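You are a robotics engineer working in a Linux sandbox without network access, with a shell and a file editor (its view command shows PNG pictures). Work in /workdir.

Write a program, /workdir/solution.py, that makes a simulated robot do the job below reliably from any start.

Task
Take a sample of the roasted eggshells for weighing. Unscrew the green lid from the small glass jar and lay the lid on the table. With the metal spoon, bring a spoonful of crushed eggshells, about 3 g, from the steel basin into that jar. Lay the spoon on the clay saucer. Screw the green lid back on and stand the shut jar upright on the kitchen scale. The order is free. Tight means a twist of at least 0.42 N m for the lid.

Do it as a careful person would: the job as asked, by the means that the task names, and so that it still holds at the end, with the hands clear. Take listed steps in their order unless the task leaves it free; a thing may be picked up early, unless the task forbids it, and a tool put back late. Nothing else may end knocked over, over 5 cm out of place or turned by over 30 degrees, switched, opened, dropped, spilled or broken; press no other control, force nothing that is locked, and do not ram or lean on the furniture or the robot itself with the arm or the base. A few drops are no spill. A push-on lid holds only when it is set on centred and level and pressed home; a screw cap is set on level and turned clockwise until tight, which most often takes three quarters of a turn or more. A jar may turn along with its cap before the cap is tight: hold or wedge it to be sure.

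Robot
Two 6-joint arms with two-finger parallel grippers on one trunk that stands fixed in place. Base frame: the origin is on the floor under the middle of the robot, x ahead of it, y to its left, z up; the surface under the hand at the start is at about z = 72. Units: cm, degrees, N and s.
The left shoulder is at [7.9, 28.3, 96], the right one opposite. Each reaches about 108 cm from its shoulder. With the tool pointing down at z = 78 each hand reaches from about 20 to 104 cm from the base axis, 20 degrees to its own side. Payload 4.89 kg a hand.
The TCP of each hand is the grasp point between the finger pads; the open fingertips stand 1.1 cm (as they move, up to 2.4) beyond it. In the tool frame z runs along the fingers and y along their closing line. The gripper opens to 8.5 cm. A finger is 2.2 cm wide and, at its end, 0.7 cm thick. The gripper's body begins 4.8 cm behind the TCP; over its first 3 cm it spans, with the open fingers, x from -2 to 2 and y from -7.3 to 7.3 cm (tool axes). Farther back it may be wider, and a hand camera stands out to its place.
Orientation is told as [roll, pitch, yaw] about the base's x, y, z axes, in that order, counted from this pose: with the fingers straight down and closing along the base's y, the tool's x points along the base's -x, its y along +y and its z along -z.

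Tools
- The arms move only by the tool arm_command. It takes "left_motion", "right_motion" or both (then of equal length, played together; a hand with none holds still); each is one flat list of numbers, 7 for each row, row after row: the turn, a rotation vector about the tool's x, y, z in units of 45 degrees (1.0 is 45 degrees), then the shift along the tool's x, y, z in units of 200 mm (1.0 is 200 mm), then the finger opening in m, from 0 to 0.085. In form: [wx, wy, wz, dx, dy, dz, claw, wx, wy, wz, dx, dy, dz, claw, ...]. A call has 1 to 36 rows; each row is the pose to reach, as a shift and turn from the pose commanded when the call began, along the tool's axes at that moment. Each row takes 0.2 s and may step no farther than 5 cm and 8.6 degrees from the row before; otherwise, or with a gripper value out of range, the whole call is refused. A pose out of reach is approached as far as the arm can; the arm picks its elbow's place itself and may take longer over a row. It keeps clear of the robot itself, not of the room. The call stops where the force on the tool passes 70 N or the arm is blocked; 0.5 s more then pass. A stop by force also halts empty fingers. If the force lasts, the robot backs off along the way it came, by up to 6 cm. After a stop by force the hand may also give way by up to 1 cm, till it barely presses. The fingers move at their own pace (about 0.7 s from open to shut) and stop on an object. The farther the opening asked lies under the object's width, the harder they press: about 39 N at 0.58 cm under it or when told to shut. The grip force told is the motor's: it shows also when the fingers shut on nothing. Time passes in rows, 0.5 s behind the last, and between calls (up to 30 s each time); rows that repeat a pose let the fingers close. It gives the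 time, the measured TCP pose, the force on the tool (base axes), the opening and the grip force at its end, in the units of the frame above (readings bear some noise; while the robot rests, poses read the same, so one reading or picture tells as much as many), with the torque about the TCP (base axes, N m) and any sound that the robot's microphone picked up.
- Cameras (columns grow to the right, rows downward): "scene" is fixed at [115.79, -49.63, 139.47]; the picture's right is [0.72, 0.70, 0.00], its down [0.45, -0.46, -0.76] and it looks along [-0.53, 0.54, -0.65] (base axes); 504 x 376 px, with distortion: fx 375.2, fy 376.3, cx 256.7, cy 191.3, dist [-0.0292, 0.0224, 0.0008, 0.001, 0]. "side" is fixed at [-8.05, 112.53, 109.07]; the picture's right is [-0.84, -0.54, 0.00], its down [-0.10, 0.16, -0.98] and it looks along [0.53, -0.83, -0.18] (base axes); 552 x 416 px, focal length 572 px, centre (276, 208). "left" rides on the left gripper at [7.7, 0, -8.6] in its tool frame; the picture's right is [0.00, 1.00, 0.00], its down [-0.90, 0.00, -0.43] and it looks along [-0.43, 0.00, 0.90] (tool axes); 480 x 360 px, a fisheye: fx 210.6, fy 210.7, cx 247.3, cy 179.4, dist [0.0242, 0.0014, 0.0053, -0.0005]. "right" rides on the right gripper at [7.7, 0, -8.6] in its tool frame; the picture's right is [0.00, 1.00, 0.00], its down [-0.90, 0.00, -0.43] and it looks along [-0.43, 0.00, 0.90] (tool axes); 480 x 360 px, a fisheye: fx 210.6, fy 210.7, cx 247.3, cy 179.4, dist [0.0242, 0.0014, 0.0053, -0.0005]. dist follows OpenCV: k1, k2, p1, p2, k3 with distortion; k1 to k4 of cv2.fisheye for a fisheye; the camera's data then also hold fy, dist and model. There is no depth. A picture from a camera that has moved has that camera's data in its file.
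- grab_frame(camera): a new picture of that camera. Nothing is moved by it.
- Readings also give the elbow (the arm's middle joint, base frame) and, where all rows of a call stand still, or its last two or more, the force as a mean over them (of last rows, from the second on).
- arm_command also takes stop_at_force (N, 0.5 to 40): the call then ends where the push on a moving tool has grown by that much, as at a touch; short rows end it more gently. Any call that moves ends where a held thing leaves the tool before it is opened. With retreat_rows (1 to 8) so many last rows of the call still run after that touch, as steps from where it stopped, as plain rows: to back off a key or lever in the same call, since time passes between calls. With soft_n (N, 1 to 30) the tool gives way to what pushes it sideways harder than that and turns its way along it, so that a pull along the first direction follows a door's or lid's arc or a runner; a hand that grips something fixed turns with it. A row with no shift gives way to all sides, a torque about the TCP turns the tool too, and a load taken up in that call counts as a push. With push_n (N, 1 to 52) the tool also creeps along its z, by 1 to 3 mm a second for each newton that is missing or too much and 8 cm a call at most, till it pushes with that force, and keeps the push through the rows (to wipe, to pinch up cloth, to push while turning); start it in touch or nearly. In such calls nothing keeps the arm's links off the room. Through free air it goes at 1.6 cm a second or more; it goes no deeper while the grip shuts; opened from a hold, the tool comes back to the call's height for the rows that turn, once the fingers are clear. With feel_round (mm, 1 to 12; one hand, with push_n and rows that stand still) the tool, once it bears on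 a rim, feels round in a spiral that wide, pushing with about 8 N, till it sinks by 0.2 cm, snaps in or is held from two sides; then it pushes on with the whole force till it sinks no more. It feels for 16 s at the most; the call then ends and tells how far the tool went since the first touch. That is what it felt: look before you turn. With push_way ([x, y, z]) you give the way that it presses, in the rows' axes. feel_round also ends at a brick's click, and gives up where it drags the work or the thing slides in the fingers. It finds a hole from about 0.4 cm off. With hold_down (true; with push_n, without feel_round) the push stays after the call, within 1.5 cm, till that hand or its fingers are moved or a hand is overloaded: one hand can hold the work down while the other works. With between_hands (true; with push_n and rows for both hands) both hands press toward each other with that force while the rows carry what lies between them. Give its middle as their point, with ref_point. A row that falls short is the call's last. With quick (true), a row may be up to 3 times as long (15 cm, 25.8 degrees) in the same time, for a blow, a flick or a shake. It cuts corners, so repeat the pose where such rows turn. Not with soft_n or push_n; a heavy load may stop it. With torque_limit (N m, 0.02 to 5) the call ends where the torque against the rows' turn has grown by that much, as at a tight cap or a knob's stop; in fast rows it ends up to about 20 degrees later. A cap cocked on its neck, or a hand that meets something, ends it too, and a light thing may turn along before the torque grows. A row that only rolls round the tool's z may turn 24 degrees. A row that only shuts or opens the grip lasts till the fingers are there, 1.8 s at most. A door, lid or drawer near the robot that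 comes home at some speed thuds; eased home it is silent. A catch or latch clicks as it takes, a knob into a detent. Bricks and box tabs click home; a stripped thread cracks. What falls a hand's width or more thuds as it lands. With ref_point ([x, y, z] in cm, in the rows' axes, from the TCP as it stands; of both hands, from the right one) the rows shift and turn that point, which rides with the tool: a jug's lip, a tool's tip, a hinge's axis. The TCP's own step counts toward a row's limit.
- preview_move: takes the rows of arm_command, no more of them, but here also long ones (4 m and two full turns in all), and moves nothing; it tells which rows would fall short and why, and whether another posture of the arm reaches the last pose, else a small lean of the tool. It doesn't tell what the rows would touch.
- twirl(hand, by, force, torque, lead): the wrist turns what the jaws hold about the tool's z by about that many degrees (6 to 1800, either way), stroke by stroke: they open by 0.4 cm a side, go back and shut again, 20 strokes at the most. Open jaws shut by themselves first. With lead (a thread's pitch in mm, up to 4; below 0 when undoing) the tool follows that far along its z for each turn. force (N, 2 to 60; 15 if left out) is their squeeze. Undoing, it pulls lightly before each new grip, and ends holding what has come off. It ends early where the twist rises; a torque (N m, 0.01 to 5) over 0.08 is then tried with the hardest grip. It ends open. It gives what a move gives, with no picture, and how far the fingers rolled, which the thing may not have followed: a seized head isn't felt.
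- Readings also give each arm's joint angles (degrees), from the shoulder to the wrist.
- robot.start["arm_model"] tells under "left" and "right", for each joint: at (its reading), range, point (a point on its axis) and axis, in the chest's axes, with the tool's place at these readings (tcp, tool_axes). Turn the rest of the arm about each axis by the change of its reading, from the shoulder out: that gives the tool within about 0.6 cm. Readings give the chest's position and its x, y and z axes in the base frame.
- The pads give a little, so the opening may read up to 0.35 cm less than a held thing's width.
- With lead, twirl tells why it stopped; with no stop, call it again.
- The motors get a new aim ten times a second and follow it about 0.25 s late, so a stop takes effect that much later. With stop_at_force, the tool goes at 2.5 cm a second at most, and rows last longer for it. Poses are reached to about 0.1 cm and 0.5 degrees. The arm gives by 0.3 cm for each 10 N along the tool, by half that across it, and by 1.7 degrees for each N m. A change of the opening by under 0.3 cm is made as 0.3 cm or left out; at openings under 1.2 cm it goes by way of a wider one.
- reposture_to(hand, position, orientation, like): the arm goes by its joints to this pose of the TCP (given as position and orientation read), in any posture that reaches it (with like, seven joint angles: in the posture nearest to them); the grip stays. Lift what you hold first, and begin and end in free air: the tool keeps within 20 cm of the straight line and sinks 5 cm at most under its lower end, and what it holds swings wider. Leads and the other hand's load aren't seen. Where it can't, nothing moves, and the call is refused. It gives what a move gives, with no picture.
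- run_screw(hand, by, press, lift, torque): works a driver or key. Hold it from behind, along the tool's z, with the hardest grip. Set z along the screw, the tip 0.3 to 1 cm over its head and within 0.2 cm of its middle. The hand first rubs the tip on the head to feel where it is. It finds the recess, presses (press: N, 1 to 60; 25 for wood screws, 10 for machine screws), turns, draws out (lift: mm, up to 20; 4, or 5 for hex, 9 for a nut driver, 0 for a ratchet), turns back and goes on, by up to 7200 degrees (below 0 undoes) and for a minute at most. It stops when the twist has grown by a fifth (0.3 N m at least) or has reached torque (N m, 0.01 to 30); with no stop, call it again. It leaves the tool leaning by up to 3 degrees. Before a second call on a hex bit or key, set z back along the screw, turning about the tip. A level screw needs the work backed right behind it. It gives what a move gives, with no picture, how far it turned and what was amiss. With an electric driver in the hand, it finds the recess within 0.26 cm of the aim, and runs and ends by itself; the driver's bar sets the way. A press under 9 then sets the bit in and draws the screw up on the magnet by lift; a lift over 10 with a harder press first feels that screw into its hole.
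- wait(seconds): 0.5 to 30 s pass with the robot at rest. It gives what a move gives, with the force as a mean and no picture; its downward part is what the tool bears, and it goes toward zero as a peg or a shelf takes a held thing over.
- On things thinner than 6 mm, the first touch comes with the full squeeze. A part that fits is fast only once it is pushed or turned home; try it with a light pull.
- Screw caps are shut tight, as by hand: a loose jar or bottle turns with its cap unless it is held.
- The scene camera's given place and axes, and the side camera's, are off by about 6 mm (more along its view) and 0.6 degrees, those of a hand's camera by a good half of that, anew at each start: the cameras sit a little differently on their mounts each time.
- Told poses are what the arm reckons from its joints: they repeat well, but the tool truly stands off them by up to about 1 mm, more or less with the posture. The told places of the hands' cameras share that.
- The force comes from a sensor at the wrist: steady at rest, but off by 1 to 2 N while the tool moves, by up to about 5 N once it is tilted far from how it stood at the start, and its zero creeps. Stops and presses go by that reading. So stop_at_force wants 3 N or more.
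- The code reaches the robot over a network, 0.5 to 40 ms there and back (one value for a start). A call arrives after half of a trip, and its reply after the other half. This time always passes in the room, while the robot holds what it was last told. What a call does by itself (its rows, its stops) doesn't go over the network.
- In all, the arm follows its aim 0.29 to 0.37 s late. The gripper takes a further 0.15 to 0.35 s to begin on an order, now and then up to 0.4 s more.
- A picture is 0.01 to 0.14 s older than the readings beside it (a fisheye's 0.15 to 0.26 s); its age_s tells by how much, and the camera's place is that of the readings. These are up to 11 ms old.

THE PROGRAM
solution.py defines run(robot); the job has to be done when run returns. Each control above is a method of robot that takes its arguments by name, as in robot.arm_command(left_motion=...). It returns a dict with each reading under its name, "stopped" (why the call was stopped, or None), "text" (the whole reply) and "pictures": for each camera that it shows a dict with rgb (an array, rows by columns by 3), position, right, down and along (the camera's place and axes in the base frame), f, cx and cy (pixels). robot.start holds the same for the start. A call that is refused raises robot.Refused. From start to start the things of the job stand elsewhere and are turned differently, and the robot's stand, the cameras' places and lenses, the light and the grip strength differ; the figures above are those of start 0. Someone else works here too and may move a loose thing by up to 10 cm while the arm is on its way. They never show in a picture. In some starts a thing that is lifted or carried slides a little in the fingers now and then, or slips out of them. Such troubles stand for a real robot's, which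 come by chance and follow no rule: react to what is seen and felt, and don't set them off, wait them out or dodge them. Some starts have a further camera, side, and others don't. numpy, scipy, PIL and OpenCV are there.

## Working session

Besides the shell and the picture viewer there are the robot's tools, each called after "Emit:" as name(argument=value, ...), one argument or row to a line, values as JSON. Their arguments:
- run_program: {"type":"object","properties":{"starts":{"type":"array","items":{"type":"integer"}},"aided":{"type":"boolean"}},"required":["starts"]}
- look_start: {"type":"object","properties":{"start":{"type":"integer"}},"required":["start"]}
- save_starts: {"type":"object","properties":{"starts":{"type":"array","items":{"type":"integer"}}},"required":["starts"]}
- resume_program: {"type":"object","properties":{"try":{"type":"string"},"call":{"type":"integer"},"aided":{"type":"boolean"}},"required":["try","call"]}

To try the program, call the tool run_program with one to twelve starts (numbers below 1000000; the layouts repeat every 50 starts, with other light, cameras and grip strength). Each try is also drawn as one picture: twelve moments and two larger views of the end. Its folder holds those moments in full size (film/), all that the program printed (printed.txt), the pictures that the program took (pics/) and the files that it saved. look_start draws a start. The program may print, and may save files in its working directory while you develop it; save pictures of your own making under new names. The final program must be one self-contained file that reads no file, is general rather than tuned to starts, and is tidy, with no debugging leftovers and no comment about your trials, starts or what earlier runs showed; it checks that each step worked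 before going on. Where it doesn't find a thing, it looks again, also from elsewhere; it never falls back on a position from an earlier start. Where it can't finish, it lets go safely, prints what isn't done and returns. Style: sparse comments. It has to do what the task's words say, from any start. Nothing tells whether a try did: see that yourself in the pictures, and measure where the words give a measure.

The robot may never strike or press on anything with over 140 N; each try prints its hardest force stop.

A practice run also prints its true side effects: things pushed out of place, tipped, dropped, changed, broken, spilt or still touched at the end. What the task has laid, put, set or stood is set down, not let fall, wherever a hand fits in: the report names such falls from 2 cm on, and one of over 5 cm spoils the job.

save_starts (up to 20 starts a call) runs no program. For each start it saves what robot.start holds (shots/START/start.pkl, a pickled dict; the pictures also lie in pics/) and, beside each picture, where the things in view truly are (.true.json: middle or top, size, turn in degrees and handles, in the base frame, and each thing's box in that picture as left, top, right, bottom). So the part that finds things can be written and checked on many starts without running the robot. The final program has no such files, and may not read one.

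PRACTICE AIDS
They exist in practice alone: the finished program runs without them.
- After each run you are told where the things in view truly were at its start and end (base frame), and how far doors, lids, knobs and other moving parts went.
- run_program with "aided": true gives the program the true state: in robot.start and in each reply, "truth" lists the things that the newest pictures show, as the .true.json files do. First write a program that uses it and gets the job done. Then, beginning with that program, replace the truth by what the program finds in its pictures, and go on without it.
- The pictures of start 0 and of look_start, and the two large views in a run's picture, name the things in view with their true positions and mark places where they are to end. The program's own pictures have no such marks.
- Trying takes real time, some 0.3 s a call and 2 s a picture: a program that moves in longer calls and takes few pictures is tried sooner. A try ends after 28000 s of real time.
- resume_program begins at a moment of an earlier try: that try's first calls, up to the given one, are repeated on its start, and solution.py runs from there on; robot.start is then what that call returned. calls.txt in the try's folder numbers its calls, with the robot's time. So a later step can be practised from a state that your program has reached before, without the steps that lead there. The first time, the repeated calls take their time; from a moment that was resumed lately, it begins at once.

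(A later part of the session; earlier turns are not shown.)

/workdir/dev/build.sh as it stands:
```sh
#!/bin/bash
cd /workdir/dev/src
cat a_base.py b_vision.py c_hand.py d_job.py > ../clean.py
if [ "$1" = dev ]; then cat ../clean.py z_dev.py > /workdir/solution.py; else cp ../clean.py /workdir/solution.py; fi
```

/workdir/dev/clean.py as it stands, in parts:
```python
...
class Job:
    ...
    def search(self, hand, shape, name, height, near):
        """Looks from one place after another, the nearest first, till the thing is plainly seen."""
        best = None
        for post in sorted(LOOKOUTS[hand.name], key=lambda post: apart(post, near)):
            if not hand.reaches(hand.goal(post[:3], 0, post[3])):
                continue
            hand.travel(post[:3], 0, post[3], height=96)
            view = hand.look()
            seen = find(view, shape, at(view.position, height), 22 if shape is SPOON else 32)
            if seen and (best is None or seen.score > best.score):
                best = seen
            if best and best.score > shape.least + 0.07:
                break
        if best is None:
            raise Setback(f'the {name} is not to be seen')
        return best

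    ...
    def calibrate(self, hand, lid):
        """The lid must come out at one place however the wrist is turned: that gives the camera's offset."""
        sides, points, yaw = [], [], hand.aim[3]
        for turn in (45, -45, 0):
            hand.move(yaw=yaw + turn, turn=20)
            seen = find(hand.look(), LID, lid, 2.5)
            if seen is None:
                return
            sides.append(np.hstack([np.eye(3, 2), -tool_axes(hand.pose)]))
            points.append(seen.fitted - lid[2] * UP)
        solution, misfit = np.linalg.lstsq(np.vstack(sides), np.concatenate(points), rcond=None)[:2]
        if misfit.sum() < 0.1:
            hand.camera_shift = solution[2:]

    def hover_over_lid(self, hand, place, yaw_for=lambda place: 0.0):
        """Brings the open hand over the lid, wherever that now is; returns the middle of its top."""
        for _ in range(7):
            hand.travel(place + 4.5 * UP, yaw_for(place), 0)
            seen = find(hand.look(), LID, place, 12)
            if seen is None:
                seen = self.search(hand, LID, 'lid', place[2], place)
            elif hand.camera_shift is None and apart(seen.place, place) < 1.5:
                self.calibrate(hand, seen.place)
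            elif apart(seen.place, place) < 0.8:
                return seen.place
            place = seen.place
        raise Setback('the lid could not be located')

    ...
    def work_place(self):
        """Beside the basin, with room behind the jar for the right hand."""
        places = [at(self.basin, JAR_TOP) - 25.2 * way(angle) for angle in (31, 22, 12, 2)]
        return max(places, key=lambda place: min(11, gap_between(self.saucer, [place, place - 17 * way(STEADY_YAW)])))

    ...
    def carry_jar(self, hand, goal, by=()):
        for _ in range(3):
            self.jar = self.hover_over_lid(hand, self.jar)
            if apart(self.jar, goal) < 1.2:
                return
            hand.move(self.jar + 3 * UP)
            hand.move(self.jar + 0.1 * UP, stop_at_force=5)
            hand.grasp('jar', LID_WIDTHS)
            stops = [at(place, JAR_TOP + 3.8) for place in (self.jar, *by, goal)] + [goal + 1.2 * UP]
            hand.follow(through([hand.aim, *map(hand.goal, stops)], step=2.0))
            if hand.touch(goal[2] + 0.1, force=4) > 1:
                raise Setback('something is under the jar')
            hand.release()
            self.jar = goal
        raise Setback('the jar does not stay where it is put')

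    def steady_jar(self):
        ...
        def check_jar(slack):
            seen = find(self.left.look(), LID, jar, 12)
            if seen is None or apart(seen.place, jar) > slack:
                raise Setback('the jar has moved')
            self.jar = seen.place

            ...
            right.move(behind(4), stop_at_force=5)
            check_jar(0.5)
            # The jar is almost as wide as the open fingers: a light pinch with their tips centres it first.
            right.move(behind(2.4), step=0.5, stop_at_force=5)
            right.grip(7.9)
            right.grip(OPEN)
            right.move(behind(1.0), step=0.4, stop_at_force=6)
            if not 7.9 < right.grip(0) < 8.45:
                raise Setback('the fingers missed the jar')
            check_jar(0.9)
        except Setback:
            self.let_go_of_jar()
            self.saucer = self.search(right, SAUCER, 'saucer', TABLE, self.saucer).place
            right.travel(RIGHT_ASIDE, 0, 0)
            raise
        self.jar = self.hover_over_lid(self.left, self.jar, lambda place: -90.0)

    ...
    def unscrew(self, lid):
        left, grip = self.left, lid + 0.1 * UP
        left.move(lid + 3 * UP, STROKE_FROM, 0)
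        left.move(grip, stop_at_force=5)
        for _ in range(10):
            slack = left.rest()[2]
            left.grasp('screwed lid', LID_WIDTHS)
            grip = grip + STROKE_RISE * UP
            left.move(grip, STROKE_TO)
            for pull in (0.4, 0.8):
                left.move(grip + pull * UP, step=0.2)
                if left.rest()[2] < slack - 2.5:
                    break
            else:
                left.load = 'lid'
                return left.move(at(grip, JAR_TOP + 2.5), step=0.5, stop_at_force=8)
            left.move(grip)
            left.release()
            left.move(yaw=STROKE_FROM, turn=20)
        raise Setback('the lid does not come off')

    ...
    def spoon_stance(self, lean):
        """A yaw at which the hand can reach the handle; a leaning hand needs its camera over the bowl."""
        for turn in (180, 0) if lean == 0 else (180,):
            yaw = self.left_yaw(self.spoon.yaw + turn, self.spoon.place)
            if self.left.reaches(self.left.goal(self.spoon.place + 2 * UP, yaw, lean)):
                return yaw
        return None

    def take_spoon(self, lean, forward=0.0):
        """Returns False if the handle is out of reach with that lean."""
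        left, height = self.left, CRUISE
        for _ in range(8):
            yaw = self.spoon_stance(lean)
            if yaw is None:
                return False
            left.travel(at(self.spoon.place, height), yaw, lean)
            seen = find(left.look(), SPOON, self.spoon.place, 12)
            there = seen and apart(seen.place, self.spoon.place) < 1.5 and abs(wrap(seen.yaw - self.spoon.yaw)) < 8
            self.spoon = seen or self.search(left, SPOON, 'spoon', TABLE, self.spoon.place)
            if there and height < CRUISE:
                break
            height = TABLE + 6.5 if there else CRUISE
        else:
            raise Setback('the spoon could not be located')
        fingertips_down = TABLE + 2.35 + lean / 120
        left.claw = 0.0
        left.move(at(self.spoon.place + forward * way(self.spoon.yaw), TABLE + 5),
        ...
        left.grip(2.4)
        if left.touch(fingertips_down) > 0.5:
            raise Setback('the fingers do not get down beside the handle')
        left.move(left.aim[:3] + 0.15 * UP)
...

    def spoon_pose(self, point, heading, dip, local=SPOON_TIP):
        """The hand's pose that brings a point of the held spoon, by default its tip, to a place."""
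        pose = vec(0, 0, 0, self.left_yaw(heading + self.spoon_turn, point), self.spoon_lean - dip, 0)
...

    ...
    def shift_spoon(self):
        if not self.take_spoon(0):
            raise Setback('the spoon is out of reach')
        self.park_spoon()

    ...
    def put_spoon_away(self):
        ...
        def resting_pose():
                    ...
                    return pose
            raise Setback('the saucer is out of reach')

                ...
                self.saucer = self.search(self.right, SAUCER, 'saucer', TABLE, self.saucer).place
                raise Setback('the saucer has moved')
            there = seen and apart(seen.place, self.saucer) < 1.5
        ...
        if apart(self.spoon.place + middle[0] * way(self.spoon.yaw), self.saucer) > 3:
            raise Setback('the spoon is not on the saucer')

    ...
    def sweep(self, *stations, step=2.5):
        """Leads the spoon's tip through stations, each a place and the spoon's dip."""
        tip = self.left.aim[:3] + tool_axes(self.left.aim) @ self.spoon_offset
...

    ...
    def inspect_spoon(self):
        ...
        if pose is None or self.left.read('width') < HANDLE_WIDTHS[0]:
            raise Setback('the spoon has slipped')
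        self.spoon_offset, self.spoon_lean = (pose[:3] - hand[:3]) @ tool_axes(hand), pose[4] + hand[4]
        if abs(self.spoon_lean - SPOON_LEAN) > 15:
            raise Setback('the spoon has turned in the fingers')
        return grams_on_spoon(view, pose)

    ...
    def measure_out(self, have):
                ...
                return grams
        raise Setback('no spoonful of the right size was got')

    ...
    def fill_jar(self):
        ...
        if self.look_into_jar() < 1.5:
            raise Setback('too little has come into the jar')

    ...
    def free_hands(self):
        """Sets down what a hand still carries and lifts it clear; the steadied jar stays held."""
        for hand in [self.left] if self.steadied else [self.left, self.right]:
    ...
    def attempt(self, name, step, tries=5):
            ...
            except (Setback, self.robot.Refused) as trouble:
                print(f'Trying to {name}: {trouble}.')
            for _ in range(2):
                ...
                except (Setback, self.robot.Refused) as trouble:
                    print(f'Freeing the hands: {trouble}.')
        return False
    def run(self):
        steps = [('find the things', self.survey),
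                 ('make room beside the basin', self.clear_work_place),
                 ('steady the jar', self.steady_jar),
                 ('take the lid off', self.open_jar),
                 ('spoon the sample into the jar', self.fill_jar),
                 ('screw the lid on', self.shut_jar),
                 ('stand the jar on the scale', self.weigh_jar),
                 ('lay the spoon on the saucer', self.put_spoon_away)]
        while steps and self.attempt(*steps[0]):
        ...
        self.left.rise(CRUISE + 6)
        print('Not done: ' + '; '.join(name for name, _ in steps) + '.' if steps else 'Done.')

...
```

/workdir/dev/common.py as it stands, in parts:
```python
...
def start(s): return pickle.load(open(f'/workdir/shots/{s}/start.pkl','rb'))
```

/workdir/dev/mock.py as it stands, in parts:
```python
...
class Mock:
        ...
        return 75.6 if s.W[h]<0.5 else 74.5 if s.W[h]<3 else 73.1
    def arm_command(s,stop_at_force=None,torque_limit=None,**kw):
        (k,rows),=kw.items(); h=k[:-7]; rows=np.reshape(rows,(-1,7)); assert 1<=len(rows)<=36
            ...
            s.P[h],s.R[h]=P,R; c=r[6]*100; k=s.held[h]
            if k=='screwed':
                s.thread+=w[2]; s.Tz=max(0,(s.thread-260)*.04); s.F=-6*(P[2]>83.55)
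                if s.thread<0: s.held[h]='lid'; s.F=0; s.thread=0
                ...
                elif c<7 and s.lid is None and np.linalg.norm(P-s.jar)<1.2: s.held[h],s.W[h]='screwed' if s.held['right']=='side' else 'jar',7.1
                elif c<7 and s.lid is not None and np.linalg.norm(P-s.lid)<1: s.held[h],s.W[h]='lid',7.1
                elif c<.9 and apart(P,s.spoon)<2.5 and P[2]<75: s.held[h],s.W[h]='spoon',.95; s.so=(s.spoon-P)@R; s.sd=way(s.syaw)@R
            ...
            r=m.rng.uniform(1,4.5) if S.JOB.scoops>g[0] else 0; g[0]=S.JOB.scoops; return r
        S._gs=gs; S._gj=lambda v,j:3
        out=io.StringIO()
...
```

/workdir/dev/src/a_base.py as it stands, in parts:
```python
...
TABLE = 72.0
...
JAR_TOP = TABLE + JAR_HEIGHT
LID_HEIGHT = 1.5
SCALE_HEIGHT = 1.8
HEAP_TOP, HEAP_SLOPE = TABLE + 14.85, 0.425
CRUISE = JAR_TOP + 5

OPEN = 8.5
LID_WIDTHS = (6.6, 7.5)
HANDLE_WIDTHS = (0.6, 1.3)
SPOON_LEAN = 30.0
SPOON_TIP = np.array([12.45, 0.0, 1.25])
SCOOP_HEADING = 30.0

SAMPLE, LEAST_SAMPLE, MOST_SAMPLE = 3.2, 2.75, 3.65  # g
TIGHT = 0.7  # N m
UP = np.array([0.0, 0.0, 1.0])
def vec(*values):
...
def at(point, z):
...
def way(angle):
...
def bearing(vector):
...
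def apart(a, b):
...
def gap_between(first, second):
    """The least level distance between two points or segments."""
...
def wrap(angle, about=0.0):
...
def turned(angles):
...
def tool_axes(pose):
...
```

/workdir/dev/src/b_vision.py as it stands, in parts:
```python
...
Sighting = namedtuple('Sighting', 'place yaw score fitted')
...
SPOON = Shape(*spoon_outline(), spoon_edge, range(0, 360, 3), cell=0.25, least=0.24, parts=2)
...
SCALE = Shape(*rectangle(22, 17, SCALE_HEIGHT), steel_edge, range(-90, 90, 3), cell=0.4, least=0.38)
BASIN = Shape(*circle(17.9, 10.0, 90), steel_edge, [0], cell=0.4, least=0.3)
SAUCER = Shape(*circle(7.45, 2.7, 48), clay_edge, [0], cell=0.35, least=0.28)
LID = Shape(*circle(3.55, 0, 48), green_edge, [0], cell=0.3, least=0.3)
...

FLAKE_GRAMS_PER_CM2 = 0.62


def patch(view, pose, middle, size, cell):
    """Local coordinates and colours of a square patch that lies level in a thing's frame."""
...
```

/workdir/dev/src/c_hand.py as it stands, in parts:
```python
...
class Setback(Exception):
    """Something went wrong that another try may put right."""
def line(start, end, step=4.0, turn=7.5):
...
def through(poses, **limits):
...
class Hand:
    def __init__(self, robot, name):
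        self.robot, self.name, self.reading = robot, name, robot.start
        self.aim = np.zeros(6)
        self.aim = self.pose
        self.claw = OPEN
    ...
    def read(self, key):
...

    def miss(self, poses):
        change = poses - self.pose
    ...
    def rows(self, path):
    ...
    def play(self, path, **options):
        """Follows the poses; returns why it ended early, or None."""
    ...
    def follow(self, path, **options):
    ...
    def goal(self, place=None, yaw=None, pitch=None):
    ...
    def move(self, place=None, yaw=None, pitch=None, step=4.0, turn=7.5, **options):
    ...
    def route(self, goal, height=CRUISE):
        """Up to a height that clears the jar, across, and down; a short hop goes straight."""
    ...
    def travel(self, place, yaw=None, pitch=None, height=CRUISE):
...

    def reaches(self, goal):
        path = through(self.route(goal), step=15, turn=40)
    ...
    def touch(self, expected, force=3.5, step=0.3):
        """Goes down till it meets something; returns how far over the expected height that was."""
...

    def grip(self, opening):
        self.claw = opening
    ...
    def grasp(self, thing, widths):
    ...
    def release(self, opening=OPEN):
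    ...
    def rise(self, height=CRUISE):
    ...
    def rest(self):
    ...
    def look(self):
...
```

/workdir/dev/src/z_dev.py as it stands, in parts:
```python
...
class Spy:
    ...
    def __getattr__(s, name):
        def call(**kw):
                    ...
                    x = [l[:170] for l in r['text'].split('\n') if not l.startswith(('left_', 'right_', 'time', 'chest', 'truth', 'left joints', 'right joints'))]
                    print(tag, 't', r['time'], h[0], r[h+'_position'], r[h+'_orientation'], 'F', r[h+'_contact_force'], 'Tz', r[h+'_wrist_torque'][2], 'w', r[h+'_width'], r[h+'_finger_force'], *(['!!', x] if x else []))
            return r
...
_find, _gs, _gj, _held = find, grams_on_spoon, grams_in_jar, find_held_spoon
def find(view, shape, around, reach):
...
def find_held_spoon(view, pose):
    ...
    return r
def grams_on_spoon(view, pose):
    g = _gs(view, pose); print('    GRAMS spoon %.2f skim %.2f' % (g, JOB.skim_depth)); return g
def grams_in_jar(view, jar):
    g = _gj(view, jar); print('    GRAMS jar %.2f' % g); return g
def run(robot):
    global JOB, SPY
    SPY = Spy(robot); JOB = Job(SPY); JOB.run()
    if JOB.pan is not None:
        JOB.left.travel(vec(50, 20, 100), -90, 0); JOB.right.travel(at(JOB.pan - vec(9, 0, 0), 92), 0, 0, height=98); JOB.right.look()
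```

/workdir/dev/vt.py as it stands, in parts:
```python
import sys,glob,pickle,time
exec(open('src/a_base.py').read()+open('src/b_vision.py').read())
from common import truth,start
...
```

```bash
cd /workdir/dev; cp -r src src_v1; python3 - <<'E'
import re
def sub(f,a,b):
    s=open('src/'+f).read(); assert s.count(a)==1,(f,a,s.count(a)); open('src/'+f,'w').write(s.replace(a,b))
def cut(f,a,b,new):
    s=open('src/'+f).read(); i=s.index(a); j=s.index(b,i) if b else len(s); open('src/'+f,'w').write(s[:i]+new+s[j:])
sub('a_base.py',"HANDLE_WIDTHS","NECK_WIDTHS = (6.1, 6.9)\nHANDLE_WIDTHS")
sub('a_base.py',"SAMPLE, LEAST_SAMPLE, MOST_SAMPLE = 3.2, 2.75, 3.65  # g","FLAKE = 0.375  # g\nLEAST_SAMPLE, MOST_SAMPLE = 2.6, 3.45  # g")
cut('b_vision.py',"FLAKE_GRAMS_PER_CM2 = 0.62","def patch","")
cut('b_vision.py',"def grams_on_spoon",None,'''def grams_on_spoon(view, pose):
    """Judged by the share of the dark bowl that the flakes and their mirror images cover."""
    x, y, colour = patch(view, pose, vec(9.45, 0, SPOON_TIP[2]), 8, 0.05)
    radius = np.hypot(x / 3, y / (1.92 * (1 - x / 30)))
    white = colour.min(0)
    cover = np.mean(white[radius < 0.93] > np.percentile(white[radius > 1.15], 90) / 2)
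    return FLAKE * np.interp(cover, [0.07, 0.45, 0.65, 0.8, 0.9], [0, 4.2, 7.3, 10.3, 14])


def grams_in_jar(view):
    """Counts the flakes from straight above; lit or shaded, they lack the green of the jar's bottom."""
    x, y, colour = patch(view, vec(*at(view.position, TABLE), 0, 0, 0), 0.8 * UP, 11, 0.08)
    colour = ndimage.gaussian_filter(colour, (0, 1.5, 1.5))
    green, light = (layer / np.percentile(layer[np.hypot(x, y) < 3], 65) for layer in (colour[1] - colour[0], colour[1]))
    regions = ndimage.label((green > 0.5) & (light > 0.7))[0]
    bottom = regions == np.bincount(regions.ravel(), regions.ravel() > 0).argmax()
    middle, radius = cv2.minEnclosingCircle(np.float32([x[bottom], y[bottom]]).T)
    if not 3.3 < radius < 4.7:
        return None
    lack = (1 - green + 0.5 * np.abs(1 - light)) * (np.hypot(x - middle[0], y - middle[1]) < radius - 0.35)
    count = 0
    while lack.max() > 0.53:
        peak = lack.argmax()
        lack[np.hypot(x - x.flat[peak], y - y.flat[peak]) < 0.8] = 0
        count += 1
    return FLAKE * count


''')
sub('c_hand.py',"""        self.aim = np.zeros(6)
""","""        self.side = 1 if name == 'left' else -1
        self.base = at(robot.start['arm_model'][name]['point'][0], 0)
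        self.aim = np.zeros(6)
""")
sub('c_hand.py',"""    def miss(self""",'''    def wrist_yaw(self, yaw, place):
        """The same turn, counted within the range of the wrist."""
        return wrap(yaw, bearing(place - self.base) + 15 * self.side)

    def miss(self''')
sub('c_hand.py',"""    def reaches(self""",'''    def stand_aside(self):
        self.travel(vec(48, 68 * self.side, 102), 0, 0, height=98)

    def reaches(self''')
sub('c_hand.py',"""    def grip(self""",'''    def feel_round(self):
        self.reading = self.robot.arm_command(**self.rows([self.aim] * 3), push_n=6, feel_round=6)
        self.aim = self.pose

    def grip(self''')
E
cat > src/d_job.py <<'E'
# ---------------------------------------------------------------- the job

# Where each hand looks from: x, y, z and pitch.
LOOKOUTS = {
    'left': [(66, 28, 102, 5), (52, 32, 98, 20), (54, 8, 98, 20), (48, 48, 98, 20), (66, 8, 102, 15),
             (42, 18, 96, 15), (52, -14, 100, 20)],
    'right': [(64, -28, 100, 12), (52, -24, 100, 20), (74, -34, 102, 15), (54, -42, 100, 20), (56, -4, 100, 15)],
}
STEADY_YAW, STEADY_PITCH = 90.0, -60.0
STROKE_FROM, STROKE_TO = -135.0, -45.0
STROKE_RISE = 0.1
THREAD_DEPTH = 0.35


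class Job:
    def __init__(self, robot):
        self.robot = robot
        self.left, self.right = Hand(robot, 'left'), Hand(robot, 'right')
        self.basin = self.pan = self.saucer = self.spoon = self.jar = self.lid = None
        self.steadied = False
        self.lid_turn = 0.0
        self.spoon_offset, self.spoon_lean, self.spoon_turn = np.zeros(3), 0.0, 180
        self.spoon_laden = False
        self.skim_depth, self.scoops = 1.1, 0

    # ------------------------------------------------------------ finding things

    def search(self, hand, shape, name, height, near):
        """Looks from one place after another, the nearest first, till the thing is plainly seen."""
        best, reach = None, 22 if shape is SPOON else 32
        far_edge = np.inf if self.basin is None else self.basin[0] - 2
        for post in sorted(LOOKOUTS[hand.name], key=lambda post: apart(post, near)):
            if not hand.reaches(hand.goal(post[:3], 0, post[3])):
                continue
            hand.travel(post[:3], 0, post[3], height=96)
            view = hand.look()
            seen = find(view, shape, vec(min(view.position[0], far_edge - reach), view.position[1], height), reach)
            if seen and (best is None or seen.score > best.score):
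                best = seen
            if best and best.score > shape.least + 0.07:
                break
        if best is None:
            raise Setback(f'the {name} is not to be seen')
        return best

    def survey(self):
        scale = self.search(self.right, SCALE, 'scale', TABLE, LOOKOUTS['right'][0])
        self.pan = scale.place + 1.8 * way(scale.yaw)  # the display takes up the near end
        self.saucer = self.search(self.right, SAUCER, 'saucer', TABLE, self.right.aim).place
        self.right.stand_aside()
        self.basin = self.search(self.left, BASIN, 'basin', TABLE, LOOKOUTS['left'][0]).place
        self.spoon = self.search(self.left, SPOON, 'spoon', TABLE, LOOKOUTS['left'][1])
        self.jar = self.search(self.left, LID, 'jar', JAR_TOP, LOOKOUTS['left'][2]).place

    def calibrate(self, hand, lid):
        """The lid must come out at one place however the wrist is turned: that gives the camera's offset."""
        sides, points, yaw = [], [], hand.aim[3]
        for turn in (45, -45, 0):
            hand.move(yaw=yaw + turn, turn=20)
            seen = find(hand.look(), LID, lid, 2.5)
            if seen is None:
                return
            sides.append(np.hstack([np.eye(3, 2), -tool_axes(hand.pose)]))
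            points.append(seen.fitted - lid[2] * UP)
        solution, misfit = np.linalg.lstsq(np.vstack(sides), np.concatenate(points), rcond=None)[:2]
        if misfit.sum() < 0.1:
            hand.camera_shift = solution[2:]

    def hover_over_lid(self, hand, place, yaw_for=lambda place: 0.0):
        """Brings the open hand over the lid, wherever that now is; returns the middle of its top."""
        for _ in range(7):
            hand.travel(place + 4.5 * UP, yaw_for(place), 0)
            seen = find(hand.look(), LID, place, 12)
            if seen is None:
                seen = self.search(hand, LID, 'lid', place[2], place)
            elif hand.camera_shift is None and apart(seen.place, place) < 1.5:
                self.calibrate(hand, seen.place)
            elif apart(seen.place, place) < 0.8:
                return seen.place
            place = seen.place
        raise Setback('the lid could not be located')

    # ------------------------------------------------------------ the jar

    def work_place(self):
        """Beside the basin, with room behind the jar for the right hand."""
        places = [at(self.basin, JAR_TOP) - 25.2 * way(angle) for angle in (31, 22, 12, 2)]
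        return max(places, key=lambda place: min(11, gap_between(self.saucer, [place, place - 17 * way(STEADY_YAW)])))

    def clear_work_place(self):
        place = self.work_place()
        self.jar = self.hover_over_lid(self.left, self.jar)
        in_the_way = gap_between(self.spoon_span(12), [place, place - 25 * way(STEADY_YAW)]) < 13
        if in_the_way or self.spoon_stance(self.left, SPOON_LEAN) is None:
            self.shift_spoon()

    def carry_jar(self, hand, goal, by=()):
        for _ in range(3):
            self.jar = self.hover_over_lid(hand, self.jar)
            if apart(self.jar, goal) < 1.2:
                return
            hand.move(self.jar + 3 * UP)
            hand.move(self.jar + 0.1 * UP, stop_at_force=5)
            hand.grasp('jar', LID_WIDTHS)
            stops = [at(place, JAR_TOP + 3.8) for place in (self.jar, *by, goal)] + [goal + 1.2 * UP]
            hand.follow(through([hand.aim, *map(hand.goal, stops)], step=2.0))
            if hand.touch(goal[2] + 0.1, force=4) > 1:
                raise Setback('something is under the jar')
            hand.release()
            self.jar = goal
        raise Setback('the jar does not stay where it is put')

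    def steady_jar(self):
        self.right.stand_aside()
        self.carry_jar(self.left, self.work_place())
        self.left.move(self.jar + 9 * UP, -90)
        right, jar = self.right, self.jar

        def behind(distance, z=TABLE + 5.5):
            return at(jar, z) - distance * way(STEADY_YAW)

        def check_jar(slack):
            seen = find(self.left.look(), LID, jar, 12)
            if seen is None or apart(seen.place, jar) > slack:
                raise Setback('the jar has moved')
            self.jar = seen.place

        right.travel(behind(12, 94), STEADY_YAW, STEADY_PITCH)
        self.steadied = True
        try:
            right.move(behind(5, TABLE + 10))
            check_jar(0.5)
            right.move(behind(4), stop_at_force=5)
            check_jar(0.5)
            # The jar is almost as wide as the open fingers: a light pinch with their tips centres it first.
            right.move(behind(2.4), step=0.5, stop_at_force=5)
            right.grip(7.9)
            right.grip(OPEN)
            right.move(behind(1.0), step=0.4, stop_at_force=6)
            if not 7.9 < right.grip(0) < 8.45:
                raise Setback('the fingers missed the jar')
            check_jar(0.9)
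        except Setback:
            self.let_go_of_jar()
            self.saucer = self.search(right, SAUCER, 'saucer', TABLE, LOOKOUTS['right'][1]).place
            raise
        self.jar = self.hover_over_lid(self.left, self.jar, lambda place: -90.0)

    def let_go_of_jar(self):
        if self.steadied:
            right, back = self.right, -way(STEADY_YAW)
            right.release()
            right.play(line(right.aim, right.goal(right.aim[:3] + 3.5 * back), 0.6))
            right.rise(TABLE + 10)
            right.play(line(right.aim, right.goal(at(right.aim, 94) + 8 * back)))
            self.steadied = False

    def weigh_jar(self):
        self.left.travel(at(self.basin + vec(-30, 15, 0), 98), -90, 0)
        self.let_go_of_jar()
        try:
            self.carry_jar(self.right, at(self.pan, JAR_TOP + SCALE_HEIGHT), [vec(self.basin[0] - 21, self.pan[1])])
        except Setback:
            self.jar = at(self.right.aim, JAR_TOP + SCALE_HEIGHT * (apart(self.right.aim, self.pan) < 11))
            raise

    # ------------------------------------------------------------ the lid

    def lid_on_jar(self):
        """The middle of the lid's top if it is on the jar, else None."""
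        self.left.travel(self.jar + 4.5 * UP, STROKE_FROM, 0)
        seen = find(self.left.look(), LID, self.jar, 3)
        return seen and (seen.place if apart(seen.place, self.jar) > 0.3 else self.jar)

    def lift_lid(self, slack):
        """Pulls lightly on the held lid and lifts it off, unless the thread holds it."""
        left = self.left
        grip = left.aim[:3]
        for pull in (0.4, 0.8):
            left.move(grip + pull * UP, step=0.2)
            if left.rest()[2] < slack - 2.5:
                left.load = 'screwed lid'
                left.move(grip)
                return False
        left.load = 'lid'
        left.move(at(grip, JAR_TOP + 2.5), step=0.5, stop_at_force=8)
        return True

    def unscrew(self, lid, strokes=10, to=STROKE_TO):
        """Returns whether the lid has come off."""
        left, grip = self.left, lid + 0.1 * UP
        left.move(lid + 3 * UP, STROKE_FROM, 0)
        left.move(grip, stop_at_force=5)
        for _ in range(strokes):
            slack = left.rest()[2]
            left.grasp('screwed lid', LID_WIDTHS)
            grip = grip + STROKE_RISE * UP
            left.move(grip, to)
            if self.lift_lid(slack):
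                return True
            left.release()
            left.move(yaw=STROKE_FROM, turn=20)
        return False

    def lid_yaw(self, place):
        return wrap(bearing(self.jar - place))

    def lay_lid(self):
        def room(place):
            return min(10, gap_between(place, self.spoon_span(8)), apart(place, self.saucer) - 6)

        spots = [at(self.jar, TABLE + LID_HEIGHT) + distance * way(angle)
                 for distance in (16, 21) for angle in (195, 175, 215, 155, 135)]
        self.lid = max(spots, key=room)
        self.left.travel(self.lid + 1.8 * UP, self.lid_yaw(self.lid), 0, height=JAR_TOP + 2.5)
        self.left.touch(self.lid[2] + 0.1)
        self.left.release()

    def open_jar(self):
        lid = self.lid_on_jar()
        if lid is None:
            self.lid = self.search(self.left, LID, 'lid', TABLE + LID_HEIGHT, self.jar).place
        elif self.unscrew(lid):
            self.lay_lid()
        else:
            raise Setback('the lid does not come off')
        self.lid = self.hover_over_lid(self.left, self.lid, self.lid_yaw)

    def feel_neck(self):
        """Grips the bare neck two ways and yields to its push, which leads to the jar's axis."""
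        left = self.left
        left.travel(self.jar + 3 * UP, STROKE_FROM, 0)
        for yaw in (STROKE_FROM, STROKE_TO):
            across = way(yaw + 90)
            left.move(yaw=yaw, turn=20)
            left.move(self.jar + 0.6 * UP, step=1, stop_at_force=5)
            slack = left.rest()
            left.grasp('neck', NECK_WIDTHS)
            for _ in range(4):
                push = (left.rest() - slack) @ across
                self.jar = self.jar + ((left.pose[:3] - self.jar) @ across + 0.03 * push) * across
                if abs(push) < 1.5:
                    break
                left.move(self.jar + 0.6 * UP)
            left.release()

    def set_lid_on(self):
        left = self.left
        self.feel_neck()
        self.lid = self.hover_over_lid(left, self.lid, self.lid_yaw)
        left.move(self.lid + 3 * UP, left.aim[3] + 45)
        left.move(self.lid + 0.3 * UP, stop_at_force=5)
        # Gripped one way and then the other, the lid comes to the middle of the hand.
        left.grip(0)
        left.release()
        left.move(yaw=left.aim[3] - 90, turn=20)
        left.grasp('lid', LID_WIDTHS)
        seated = left.pose[2] - self.lid[2] + JAR_TOP + THREAD_DEPTH
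        left.travel(at(self.jar, seated + 1.4), STROKE_TO, 0, height=JAR_TOP + 3.5)
        slack = left.rest()[2]
        if left.touch(seated, force=3.5, step=0.1) > 0.25:
            left.feel_round()
        if self.lift_lid(slack):
            raise Setback('the lid has not gone over the neck')
        self.lid_turn = 0.0
        left.release()

    def screw_tight(self):
        left, grip = self.left, self.jar + 0.4 * UP
        for _ in range(9):
            left.move(yaw=STROKE_TO, turn=20)
            left.move(grip, pitch=0)
            slack, tight = left.read('wrist_torque')[2], False
            left.grasp('screwed lid', LID_WIDTHS)
            if left.play(line(left.aim, left.goal(grip - STROKE_RISE * UP, STROKE_FROM), turn=5), torque_limit=0.35):
                for _ in range(8):
                    tight = left.read('wrist_torque')[2] - slack > TIGHT
                    left.move(yaw=left.aim[3] + (1 if tight else -3))
                    if tight:
                        break
            self.lid_turn += STROKE_TO - left.aim[3]
            left.release()
            if tight:
                return
        raise Setback('the lid does not get tight')

    def shut_jar(self):
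        lid = self.lid_on_jar()
        if lid is None:
            self.set_lid_on()
        elif self.unscrew(lid, strokes=1, to=STROKE_FROM):
            raise Setback('the lid lay loose on the jar')
        self.screw_tight()
        self.left.move(self.jar + 4.5 * UP)
        seen = find(self.left.look(), LID, self.jar, 3)
        if self.lid_turn < 150 or seen is None or np.linalg.norm(seen.fitted - self.jar) > 0.8:
            self.open_jar()
            raise Setback('the lid did not run home on its thread')

    # ------------------------------------------------------------ the spoon

    def spoon_span(self, behind):
        return [self.spoon.place + distance * way(self.spoon.yaw) for distance in (-behind, SPOON_TIP[0])]

    def spoon_stance(self, hand, lean):
        """A yaw at which the hand can reach the handle; a leaning hand needs its camera over the bowl."""
        for turn in (180, 0)[::hand.side] if lean == 0 else (180,):
            yaw = hand.wrist_yaw(self.spoon.yaw + turn, self.spoon.place)
            if hand.reaches(hand.goal(self.spoon.place + 2 * UP, yaw, lean)):
                return yaw
        return None

    def take_spoon(self, hand, lean, forward=0.0):
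        """Returns False if the handle is out of reach with that lean."""
        height = CRUISE
        for _ in range(8):
            yaw = self.spoon_stance(hand, lean)
            if yaw is None:
                return False
            hand.travel(at(self.spoon.place, height), yaw, lean)
            seen = find(hand.look(), SPOON, self.spoon.place, 12)
            there = seen and apart(seen.place, self.spoon.place) < 1.5 and abs(wrap(seen.yaw - self.spoon.yaw)) < 8
            if seen is None and hand is self.right:
                hand.stand_aside()
            self.spoon = seen or self.search(self.left, SPOON, 'spoon', TABLE, self.spoon.place)
            if seen is None and hand is self.right:
                return False
            if there and height < CRUISE:
                break
            height = TABLE + 6.5 if there else CRUISE
        else:
            raise Setback('the spoon could not be located')
        fingertips_down = TABLE + 2.35 + lean / 120
        hand.claw = 0.0
        hand.move(at(self.spoon.place + forward * way(self.spoon.yaw), TABLE + 5),
                  yaw + wrap(2 * (self.spoon.yaw - yaw)) / 2, step=0.3)
        # A spoon that lies askew would roll over in the grip: press its handle level first.
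        hand.touch(fingertips_down + 1.0 + 0.14 * forward)
        hand.move(hand.aim[:3] + 0.5 * UP, step=0.25)
        hand.grip(2.4)
        if hand.touch(fingertips_down) > 0.5:
            raise Setback('the fingers do not get down beside the handle')
        hand.move(hand.aim[:3] + 0.15 * UP)
        hand.grasp('spoon', HANDLE_WIDTHS)
        self.spoon_offset = (at(hand.pose, TABLE) - forward * way(self.spoon.yaw) - hand.pose[:3]) @ tool_axes(hand.pose)
        self.spoon_lean, self.spoon_turn = lean, 180 * round((hand.aim[3] - self.spoon.yaw) / 180)
        hand.move(hand.aim[:3] + 4 * UP, step=1.5)
        return True

    def spoon_pose(self, hand, point, heading, dip, local=SPOON_TIP):
        """The hand's pose that brings a point of the held spoon, by default its tip, to a place."""
        pose = vec(0, 0, 0, hand.wrist_yaw(heading + self.spoon_turn, point), self.spoon_lean - dip, 0)
        pose[:3] = point - turned([heading, dip, 0]) @ local - tool_axes(pose) @ self.spoon_offset
        return pose

    def lay_spoon(self, hand, pose):
        hand.travel(pose[:3] + 2 * UP, *pose[3:5])
        hand.touch(pose[2])
        hand.release(2.4)
        hand.move(hand.aim[:3] + 4 * UP, step=1.5)
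        hand.claw = OPEN
        hand.rise()

    def park_spoon(self, hand):
        heading = 75.0
        others = [place for place in (self.jar, self.lid) if place is not None]

        def room(place):
            span = [place - 7 * way(heading), place + 13 * way(heading)]
            return min(11, *(gap_between(other, span) for other in others))

        place = max((self.basin + vec(-30, y, 0) for y in (8, 13, 18)), key=room)
        self.spoon = Sighting(place, heading, 0, place)
        self.lay_spoon(hand, self.spoon_pose(hand, place, heading, 0, np.zeros(3)))

    def shift_spoon(self):
        """Lays the spoon where the left hand gets at it well."""
        if self.take_spoon(self.left, 0):
            return self.park_spoon(self.left)
        if not self.steadied:
            self.left.stand_aside()
            if self.take_spoon(self.right, 0):
                self.park_spoon(self.right)
                return self.right.stand_aside()
        raise Setback('the spoon is out of reach')

    def take_spoon_leaning(self, forward=0.0):
        if not self.take_spoon(self.left, SPOON_LEAN, forward):
            self.shift_spoon()
            if not self.take_spoon(self.left, SPOON_LEAN, forward):
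                raise Setback('the spoon is out of reach')

    def put_spoon_away(self):
        left, middle = self.left, vec(6.2, 0, 0)
        self.right.stand_aside()
        self.take_spoon_leaning(forward=2.0)

        def resting_pose():
            outward = bearing(self.saucer - left.base)
            for turn in (45, 70, 30, 100, -30, -60):
                pose = self.spoon_pose(left, at(self.saucer, TABLE + 1.3), outward + turn, 7, middle)
                if left.reaches(pose):
                    return pose
            raise Setback('the saucer is out of reach')

        height = 11
        for _ in range(6):
            pose = resting_pose()
            left.travel(pose[:3] + height * UP, *pose[3:5])
            seen = find(left.look(), SAUCER, self.saucer, 13)
            if seen is None and height > 4:
                self.park_spoon(left)
                self.saucer = self.search(self.right, SAUCER, 'saucer', TABLE, self.saucer).place
                raise Setback('the saucer has moved')
            there = seen and apart(seen.place, self.saucer) < 1.5
            self.saucer = seen.place if seen else self.saucer
            if there and height == 4:
                break
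            height = 4 if there else 11
        self.lay_spoon(left, resting_pose())
        self.spoon = (find(left.look(), SPOON, self.saucer + 1.7 * UP, 15)
                      or self.search(left, SPOON, 'spoon', TABLE, self.saucer))
        if apart(self.spoon.place + middle[0] * way(self.spoon.yaw), self.saucer) > 3:
            raise Setback('the spoon is not on the saucer')

    # ------------------------------------------------------------ the sample

    def sweep(self, *stations, step=2.5):
        """Leads the spoon's tip through stations, each a place and the spoon's dip."""
        left = self.left
        dip = self.spoon_lean - left.aim[4]
        tip = left.aim[:3] + tool_axes(left.aim) @ self.spoon_offset + turned([SCOOP_HEADING, dip, 0]) @ SPOON_TIP
        path = through([vec(*place, dip) for place, dip in ((tip, dip), *stations)], step=step, turn=7)
        left.follow([self.spoon_pose(left, station[:3], SCOOP_HEADING, station[3]) for station in path])

    def over_heap(self, z=HEAP_TOP + 6.5):
        return at(self.basin, z) - 7 * way(SCOOP_HEADING - 15)

    def view_spoon(self):
        """A picture of the held spoon against the heap, and the pose that it should have."""
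        self.sweep((self.over_heap(), -12))
        view, hand = self.left.look(), self.left.pose
        return view, vec(*hand[:3] + tool_axes(hand) @ self.spoon_offset, hand[3] + 180, self.spoon_lean - hand[4], 0)

    def check_spoon(self):
        """Finds how the empty spoon sits in the fingers now."""
        pose, hand = find_held_spoon(*self.view_spoon()), self.left.pose
        if pose is None or self.left.read('width') < HANDLE_WIDTHS[0]:
            raise Setback('the spoon has slipped')
        self.spoon_offset, self.spoon_lean = (pose[:3] - hand[:3]) @ tool_axes(hand), pose[4] + hand[4]
        if abs(self.spoon_lean - SPOON_LEAN) > 15:
            raise Setback('the spoon has turned in the fingers')

    def scoop(self, depth):
        spot = self.basin - 7 * way(SCOOP_HEADING - (0, 50, 25)[self.scoops % 3])
        self.scoops += 1

        def sunk(ahead, by):
            place = spot + ahead * way(SCOOP_HEADING)
            return at(place, HEAP_TOP - HEAP_SLOPE * apart(place, self.basin) - by)

        self.spoon_laden = True
        self.sweep((sunk(-2.3, -3), 35))
        self.sweep((sunk(-1, depth), 35), (sunk(1, depth), 20), (sunk(1.5, -2), 5),
                   (self.over_heap(), -5), (self.over_heap(), -25), step=1.3)

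    def tip_back(self):
        place = self.over_heap(HEAP_TOP) - 3 * way(SCOOP_HEADING)
        self.sweep((place + 2 * UP, 30), (place, 92), (place, 92))
        self.spoon_laden = False
        self.sweep((self.over_heap(), 30))

    def measure_out(self, have):
        """Scoops, and tips back, till the spoon holds about what the sample lacks, and surely no more."""
        depth_per_gram, most = 0.13, (MOST_SAMPLE - have) / 1.12
        wanted = most - 0.35
        for attempt in range(16):
            self.check_spoon()
            self.scoop(self.skim_depth + depth_per_gram * wanted)
            grams = grams_on_spoon(*self.view_spoon())
            self.skim_depth += 0.6 * depth_per_gram * np.clip(wanted - grams, -3, 3)
            if max(FLAKE / 2, most - 0.9 - 0.2 * attempt) < grams < most:
                return
            self.tip_back()
        raise Setback('no spoonful of the right size was got')

    def pour(self):
        def mouth(ahead, above):
            return self.jar + ahead * way(SCOOP_HEADING) + above * UP

        self.sweep((self.over_heap(), 3), (mouth(5, 5), 3), (mouth(3, 2.5), 3), (mouth(2.2, 0.8), 15),
                   (mouth(1.6, -0.5), 28), (mouth(1.4, -2), 45), (mouth(1.2, -3), 60),
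                   *[(mouth(0.3, -3.3), 95)] * 3, step=1.0)
        self.sweep((mouth(0.3, 4), 85), (mouth(3, 6), 20))

    def look_into_jar(self):
        """The hand is rolled aside, so that a spoon in it hides nothing."""
        left = self.left
        pose = vec(0, 0, 0, left.wrist_yaw(SCOOP_HEADING + 180, self.jar), 25, 20)
        pose[:3] = at(self.jar, JAR_TOP + 17) - tool_axes(pose) @ CAMERA
        left.follow(through(left.route(pose), step=3.0))
        grams = grams_in_jar(left.look())
        if grams is None:
            raise Setback('the bottom of the jar is not to be seen')
        return grams

    def fill_jar(self):
        left = self.left
        have = self.look_into_jar() if self.scoops else 0.0
        for _ in range(5):
            if have >= LEAST_SAMPLE:
                return self.free_hands()
            if left.load is None:
                self.take_spoon_leaning()
            pose = self.spoon_pose(left, self.over_heap(), SCOOP_HEADING, 0)
            left.travel(pose[:3], *pose[3:5], height=CRUISE + 2)
            self.measure_out(have)
            self.pour()
            self.spoon_laden = False
            have = self.look_into_jar()
        raise Setback('too little has come into the jar')

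    # ------------------------------------------------------------ the whole

    def free_hands(self):
        """Sets down what a hand still carries and lifts it clear; the steadied jar stays held."""
        for hand in [self.left] if self.steadied else [self.left, self.right]:
            hand.rest()
            held = hand.load if hand.read('width') > 0.15 else None
            if held == 'spoon':
                if self.spoon_laden:
                    hand.rise(hand.aim[2] + 5)
                    self.sweep((self.over_heap(), 0))
                    self.tip_back()
                self.park_spoon(hand)
            elif held == 'lid':
                self.lay_lid()
            elif held == 'jar':
                hand.touch(JAR_TOP + 0.1, force=4)
            if hand.claw < OPEN:
                hand.release(min(OPEN, hand.read('width') + 1.5))
            hand.rise()
            hand.release()
        if not self.steadied:
            self.right.stand_aside()

    def attempt(self, name, step, tries=5):
        for _ in range(tries):
            try:
                step()
                return True
            except (Setback, self.robot.Refused) as trouble:
                print(f'Trying to {name}: {trouble}.')
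            for _ in range(2):
                try:
                    self.free_hands()
                    break
                except (Setback, self.robot.Refused) as trouble:
                    print(f'Freeing the hands: {trouble}.')
        return False

    def run(self):
        steps = [('find the things', self.survey),
                 ('make room beside the basin', self.clear_work_place),
                 ('steady the jar', self.steady_jar),
                 ('take the lid off', self.open_jar),
                 ('spoon the sample into the jar', self.fill_jar),
                 ('screw the lid on', self.shut_jar),
                 ('stand the jar on the scale', self.weigh_jar),
                 ('lay the spoon on the saucer', self.put_spoon_away)]
        while steps and self.attempt(*steps[0]):
            steps.pop(0)
        self.left.rise(CRUISE + 6)
        self.let_go_of_jar()
        print('Not done: ' + '; '.join(name for name, _ in steps) + '.' if steps else 'Done.')


def run(robot):
    Job(robot).run()
E
python3 - <<'E'
def sub(f,a,b):
    s=open('/workdir/dev/'+f).read(); assert s.count(a)==1,(f,a,s.count(a)); open('/workdir/dev/'+f,'w').write(s.replace(a,b))
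sub('src/a_base.py',"OPEN = 8.5\n","CAMERA = np.array([7.7, 0.0, -8.6])  # in the tool's frame\nOPEN = 8.5\n")
sub('src/z_dev.py',"""def grams_in_jar(view, jar):
    g = _gj(view, jar); print('    GRAMS jar %.2f' % g); return g""","""def grams_in_jar(view):
    g = _gj(view); print('    FLAKES jar', g and g / FLAKE); return g""")
sub('src/z_dev.py',"""print('    GRAMS spoon %.2f skim %.2f' % (g, JOB.skim_depth))""","""print('    FLAKES spoon %.2f skim %.2f scoop %d' % (g / FLAKE, JOB.skim_depth, JOB.scoops))""")
sub('src/z_dev.py',"""    SPY = Spy(robot); JOB""","""    robot.start.setdefault('arm_model', {'left': {'point': [[6, 42, 0]]}, 'right': {'point': [[6, -42, 0]]}})
    SPY = Spy(robot); JOB""")
sub('src/z_dev.py',"""    if JOB.pan is not None:
        JOB.left.travel(vec(50, 20, 100), -90, 0); JOB.right.travel(at(JOB.pan - vec(9, 0, 0), 92), 0, 0, height=98); JOB.right.look()""","""    try:
        JOB.left.travel(vec(50, 20, 100), -90, 0); JOB.left.look(); JOB.right.travel(at(JOB.pan - vec(9, 0, 0), 92), 0, 0, height=98); JOB.right.look()
    except Exception as e: print('tail', e)
""")
sub('mock.py',"torque_limit=None,**kw","torque_limit=None,push_n=None,feel_round=None,**kw")
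sub('mock.py',"            if k=='screwed':\n","            if k=='lid' and s.lid is not None and apart(P,s.jar)<1 and s.P[h][2]<84.2 and P[2]>P0[2]: s.held[h]=k='screwed'; s.lid=None; s.thread=5\n            if k=='screwed':\n")
sub('mock.py',"                elif c<7 and s.lid is not None and np.linalg.norm(P-s.lid)","                elif c<6 and np.linalg.norm(P-s.jar)<1.2: s.held[h],s.W[h]='neck',6.5\n                elif c<7 and s.lid is not None and np.linalg.norm(P-s.lid)")
sub('mock.py',"S._gj=lambda v,j:3","S._gj=lambda v:m.rng.choice([2.2,3])")
E
./build.sh dev; time python3 mock.py 'range(12)' 0; python3 mock.py 'range(10)' 0.002 | cut -c1-600
```

```text
0 t 558 calls 450 pics 74 ['Trying to spoon the sample into the jar: no spoonful of the right size was got.', 'Done.']
1 t 1127 calls 838 pics 147 ['Trying to spoon the sample into the jar: no spoonful of the right size was got.', 'Trying to spoon the sample into the jar: no spoonful of the right size was got.', 'Trying to spoon the sample into the jar: no spoonful of the right size was got.', 'Done.']
2 t 376 calls 333 pics 49 ['Done.']
3 t 388 calls 337 pics 52 ['Done.']
4 t 857 calls 643 pics 113 ['Trying to spoon the sample into the jar: no spoonful of the right size was got.', 'Done.']
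5 t 588 calls 469 pics 78 ['Trying to spoon the sample into the jar: no spoonful of the right size was got.', 'Done.']
6 t 440 calls 369 pics 60 ['Done.']
7 t 413 calls 350 pics 56 ['Done.']
8 t 621 calls 490 pics 82 ['Trying to spoon the sample into the jar: no spoonful of the right size was got.', 'Done.']
9 t 302 calls 283 pics 41 ['Done.']
10 t 521 calls 420 pics 68 ['Done.']
11 t 416 calls 357 pics 56 ['Done.']
0 t 364 calls 334 pics 46 ['Trying to take the lid off: the left arm stopped: blocked.', 'Trying to stand the jar on the scale: the right arm stopped: blocked.', 'Trying to stand the jar on the scale: the right arm stopped: blocked.', 'Done.']
1 t 1239 calls 885 pics 158 ['Trying to spoon the sample into the jar: the left arm stopped: blocked.', 'Trying to spoon the sample into the jar: no spoonful of the right size was got.', 'Trying to spoon the sample into the jar: the left arm stopped: blocked.', 'Trying to spoon the sample into the jar: the left arm stopped: blocked.', 'Trying to spoon the sample into the jar: the left arm stopped: blocked.', 'Not done: spoon the sample into the jar; screw the lid on; stand the jar on the scale; lay the spoon on the saucer.']
2 t 396 calls 354 pics 56 ['Trying to spoon the sample into the jar: the left arm stopped: blocked.', 'Done.']
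3 t 352 calls 330 pics 48 ['Trying to find the things: the left arm stopped: blocked.', 'Trying to steady the jar: the left arm stopped: blocked.', 'Trying to spoon the sample into the jar: the left arm stopped: blocked.', 'Done.']
4 t 730 calls 584 pics 95 ['Trying to spoon the sample into the jar: the left arm stopped: blocked.', 'Trying to spoon the sample into the jar: no spoonful of the right size was got.', 'Trying to lay the spoon on the saucer: the left arm stopped: blocked.', 'Done.']
5 t 114 calls 152 pics 30 ['Trying to find the things: the left arm stopped: blocked.', 'Trying to find the things: the left arm stopped: blocked.', 'Trying to find the things: the basin is not to be seen.', 'Trying to find the things: the right arm stopped: blocked.', 'Trying to find the things: the basin is not to be seen.', 'Not done: find the things; make room beside the basin; steady the jar; take the lid off; spoon the sample into the jar; screw the lid on; stand the jar on the scale; lay the spoon on the saucer.']
6 t 376 calls 348 pics 54 ['Trying to spoon the sample into the jar: the left arm stopped: blocked.', 'Trying to stand the jar on the scale: the right arm stopped: blocked.', 'Trying to stand the jar on the scale: the right arm stopped: blocked.', 'Done.']
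7 t 351 calls 320 pics 51 ['Done.']
8 t 367 calls 329 pics 49 ['Trying to steady the jar: the jar has moved.', 'Done.']
9 t 1005 calls 771 pics 134 ['Trying to spoon the sample into the jar: the left arm stopped: blocked.', 'Trying to spoon the sample into the jar: the left arm stopped: blocked.', 'Trying to spoon the sample into the jar: no spoonful of the right size was got.', 'Done.']
real	0m12.870s
user	0m10.312s
sys	0m2.128s
```

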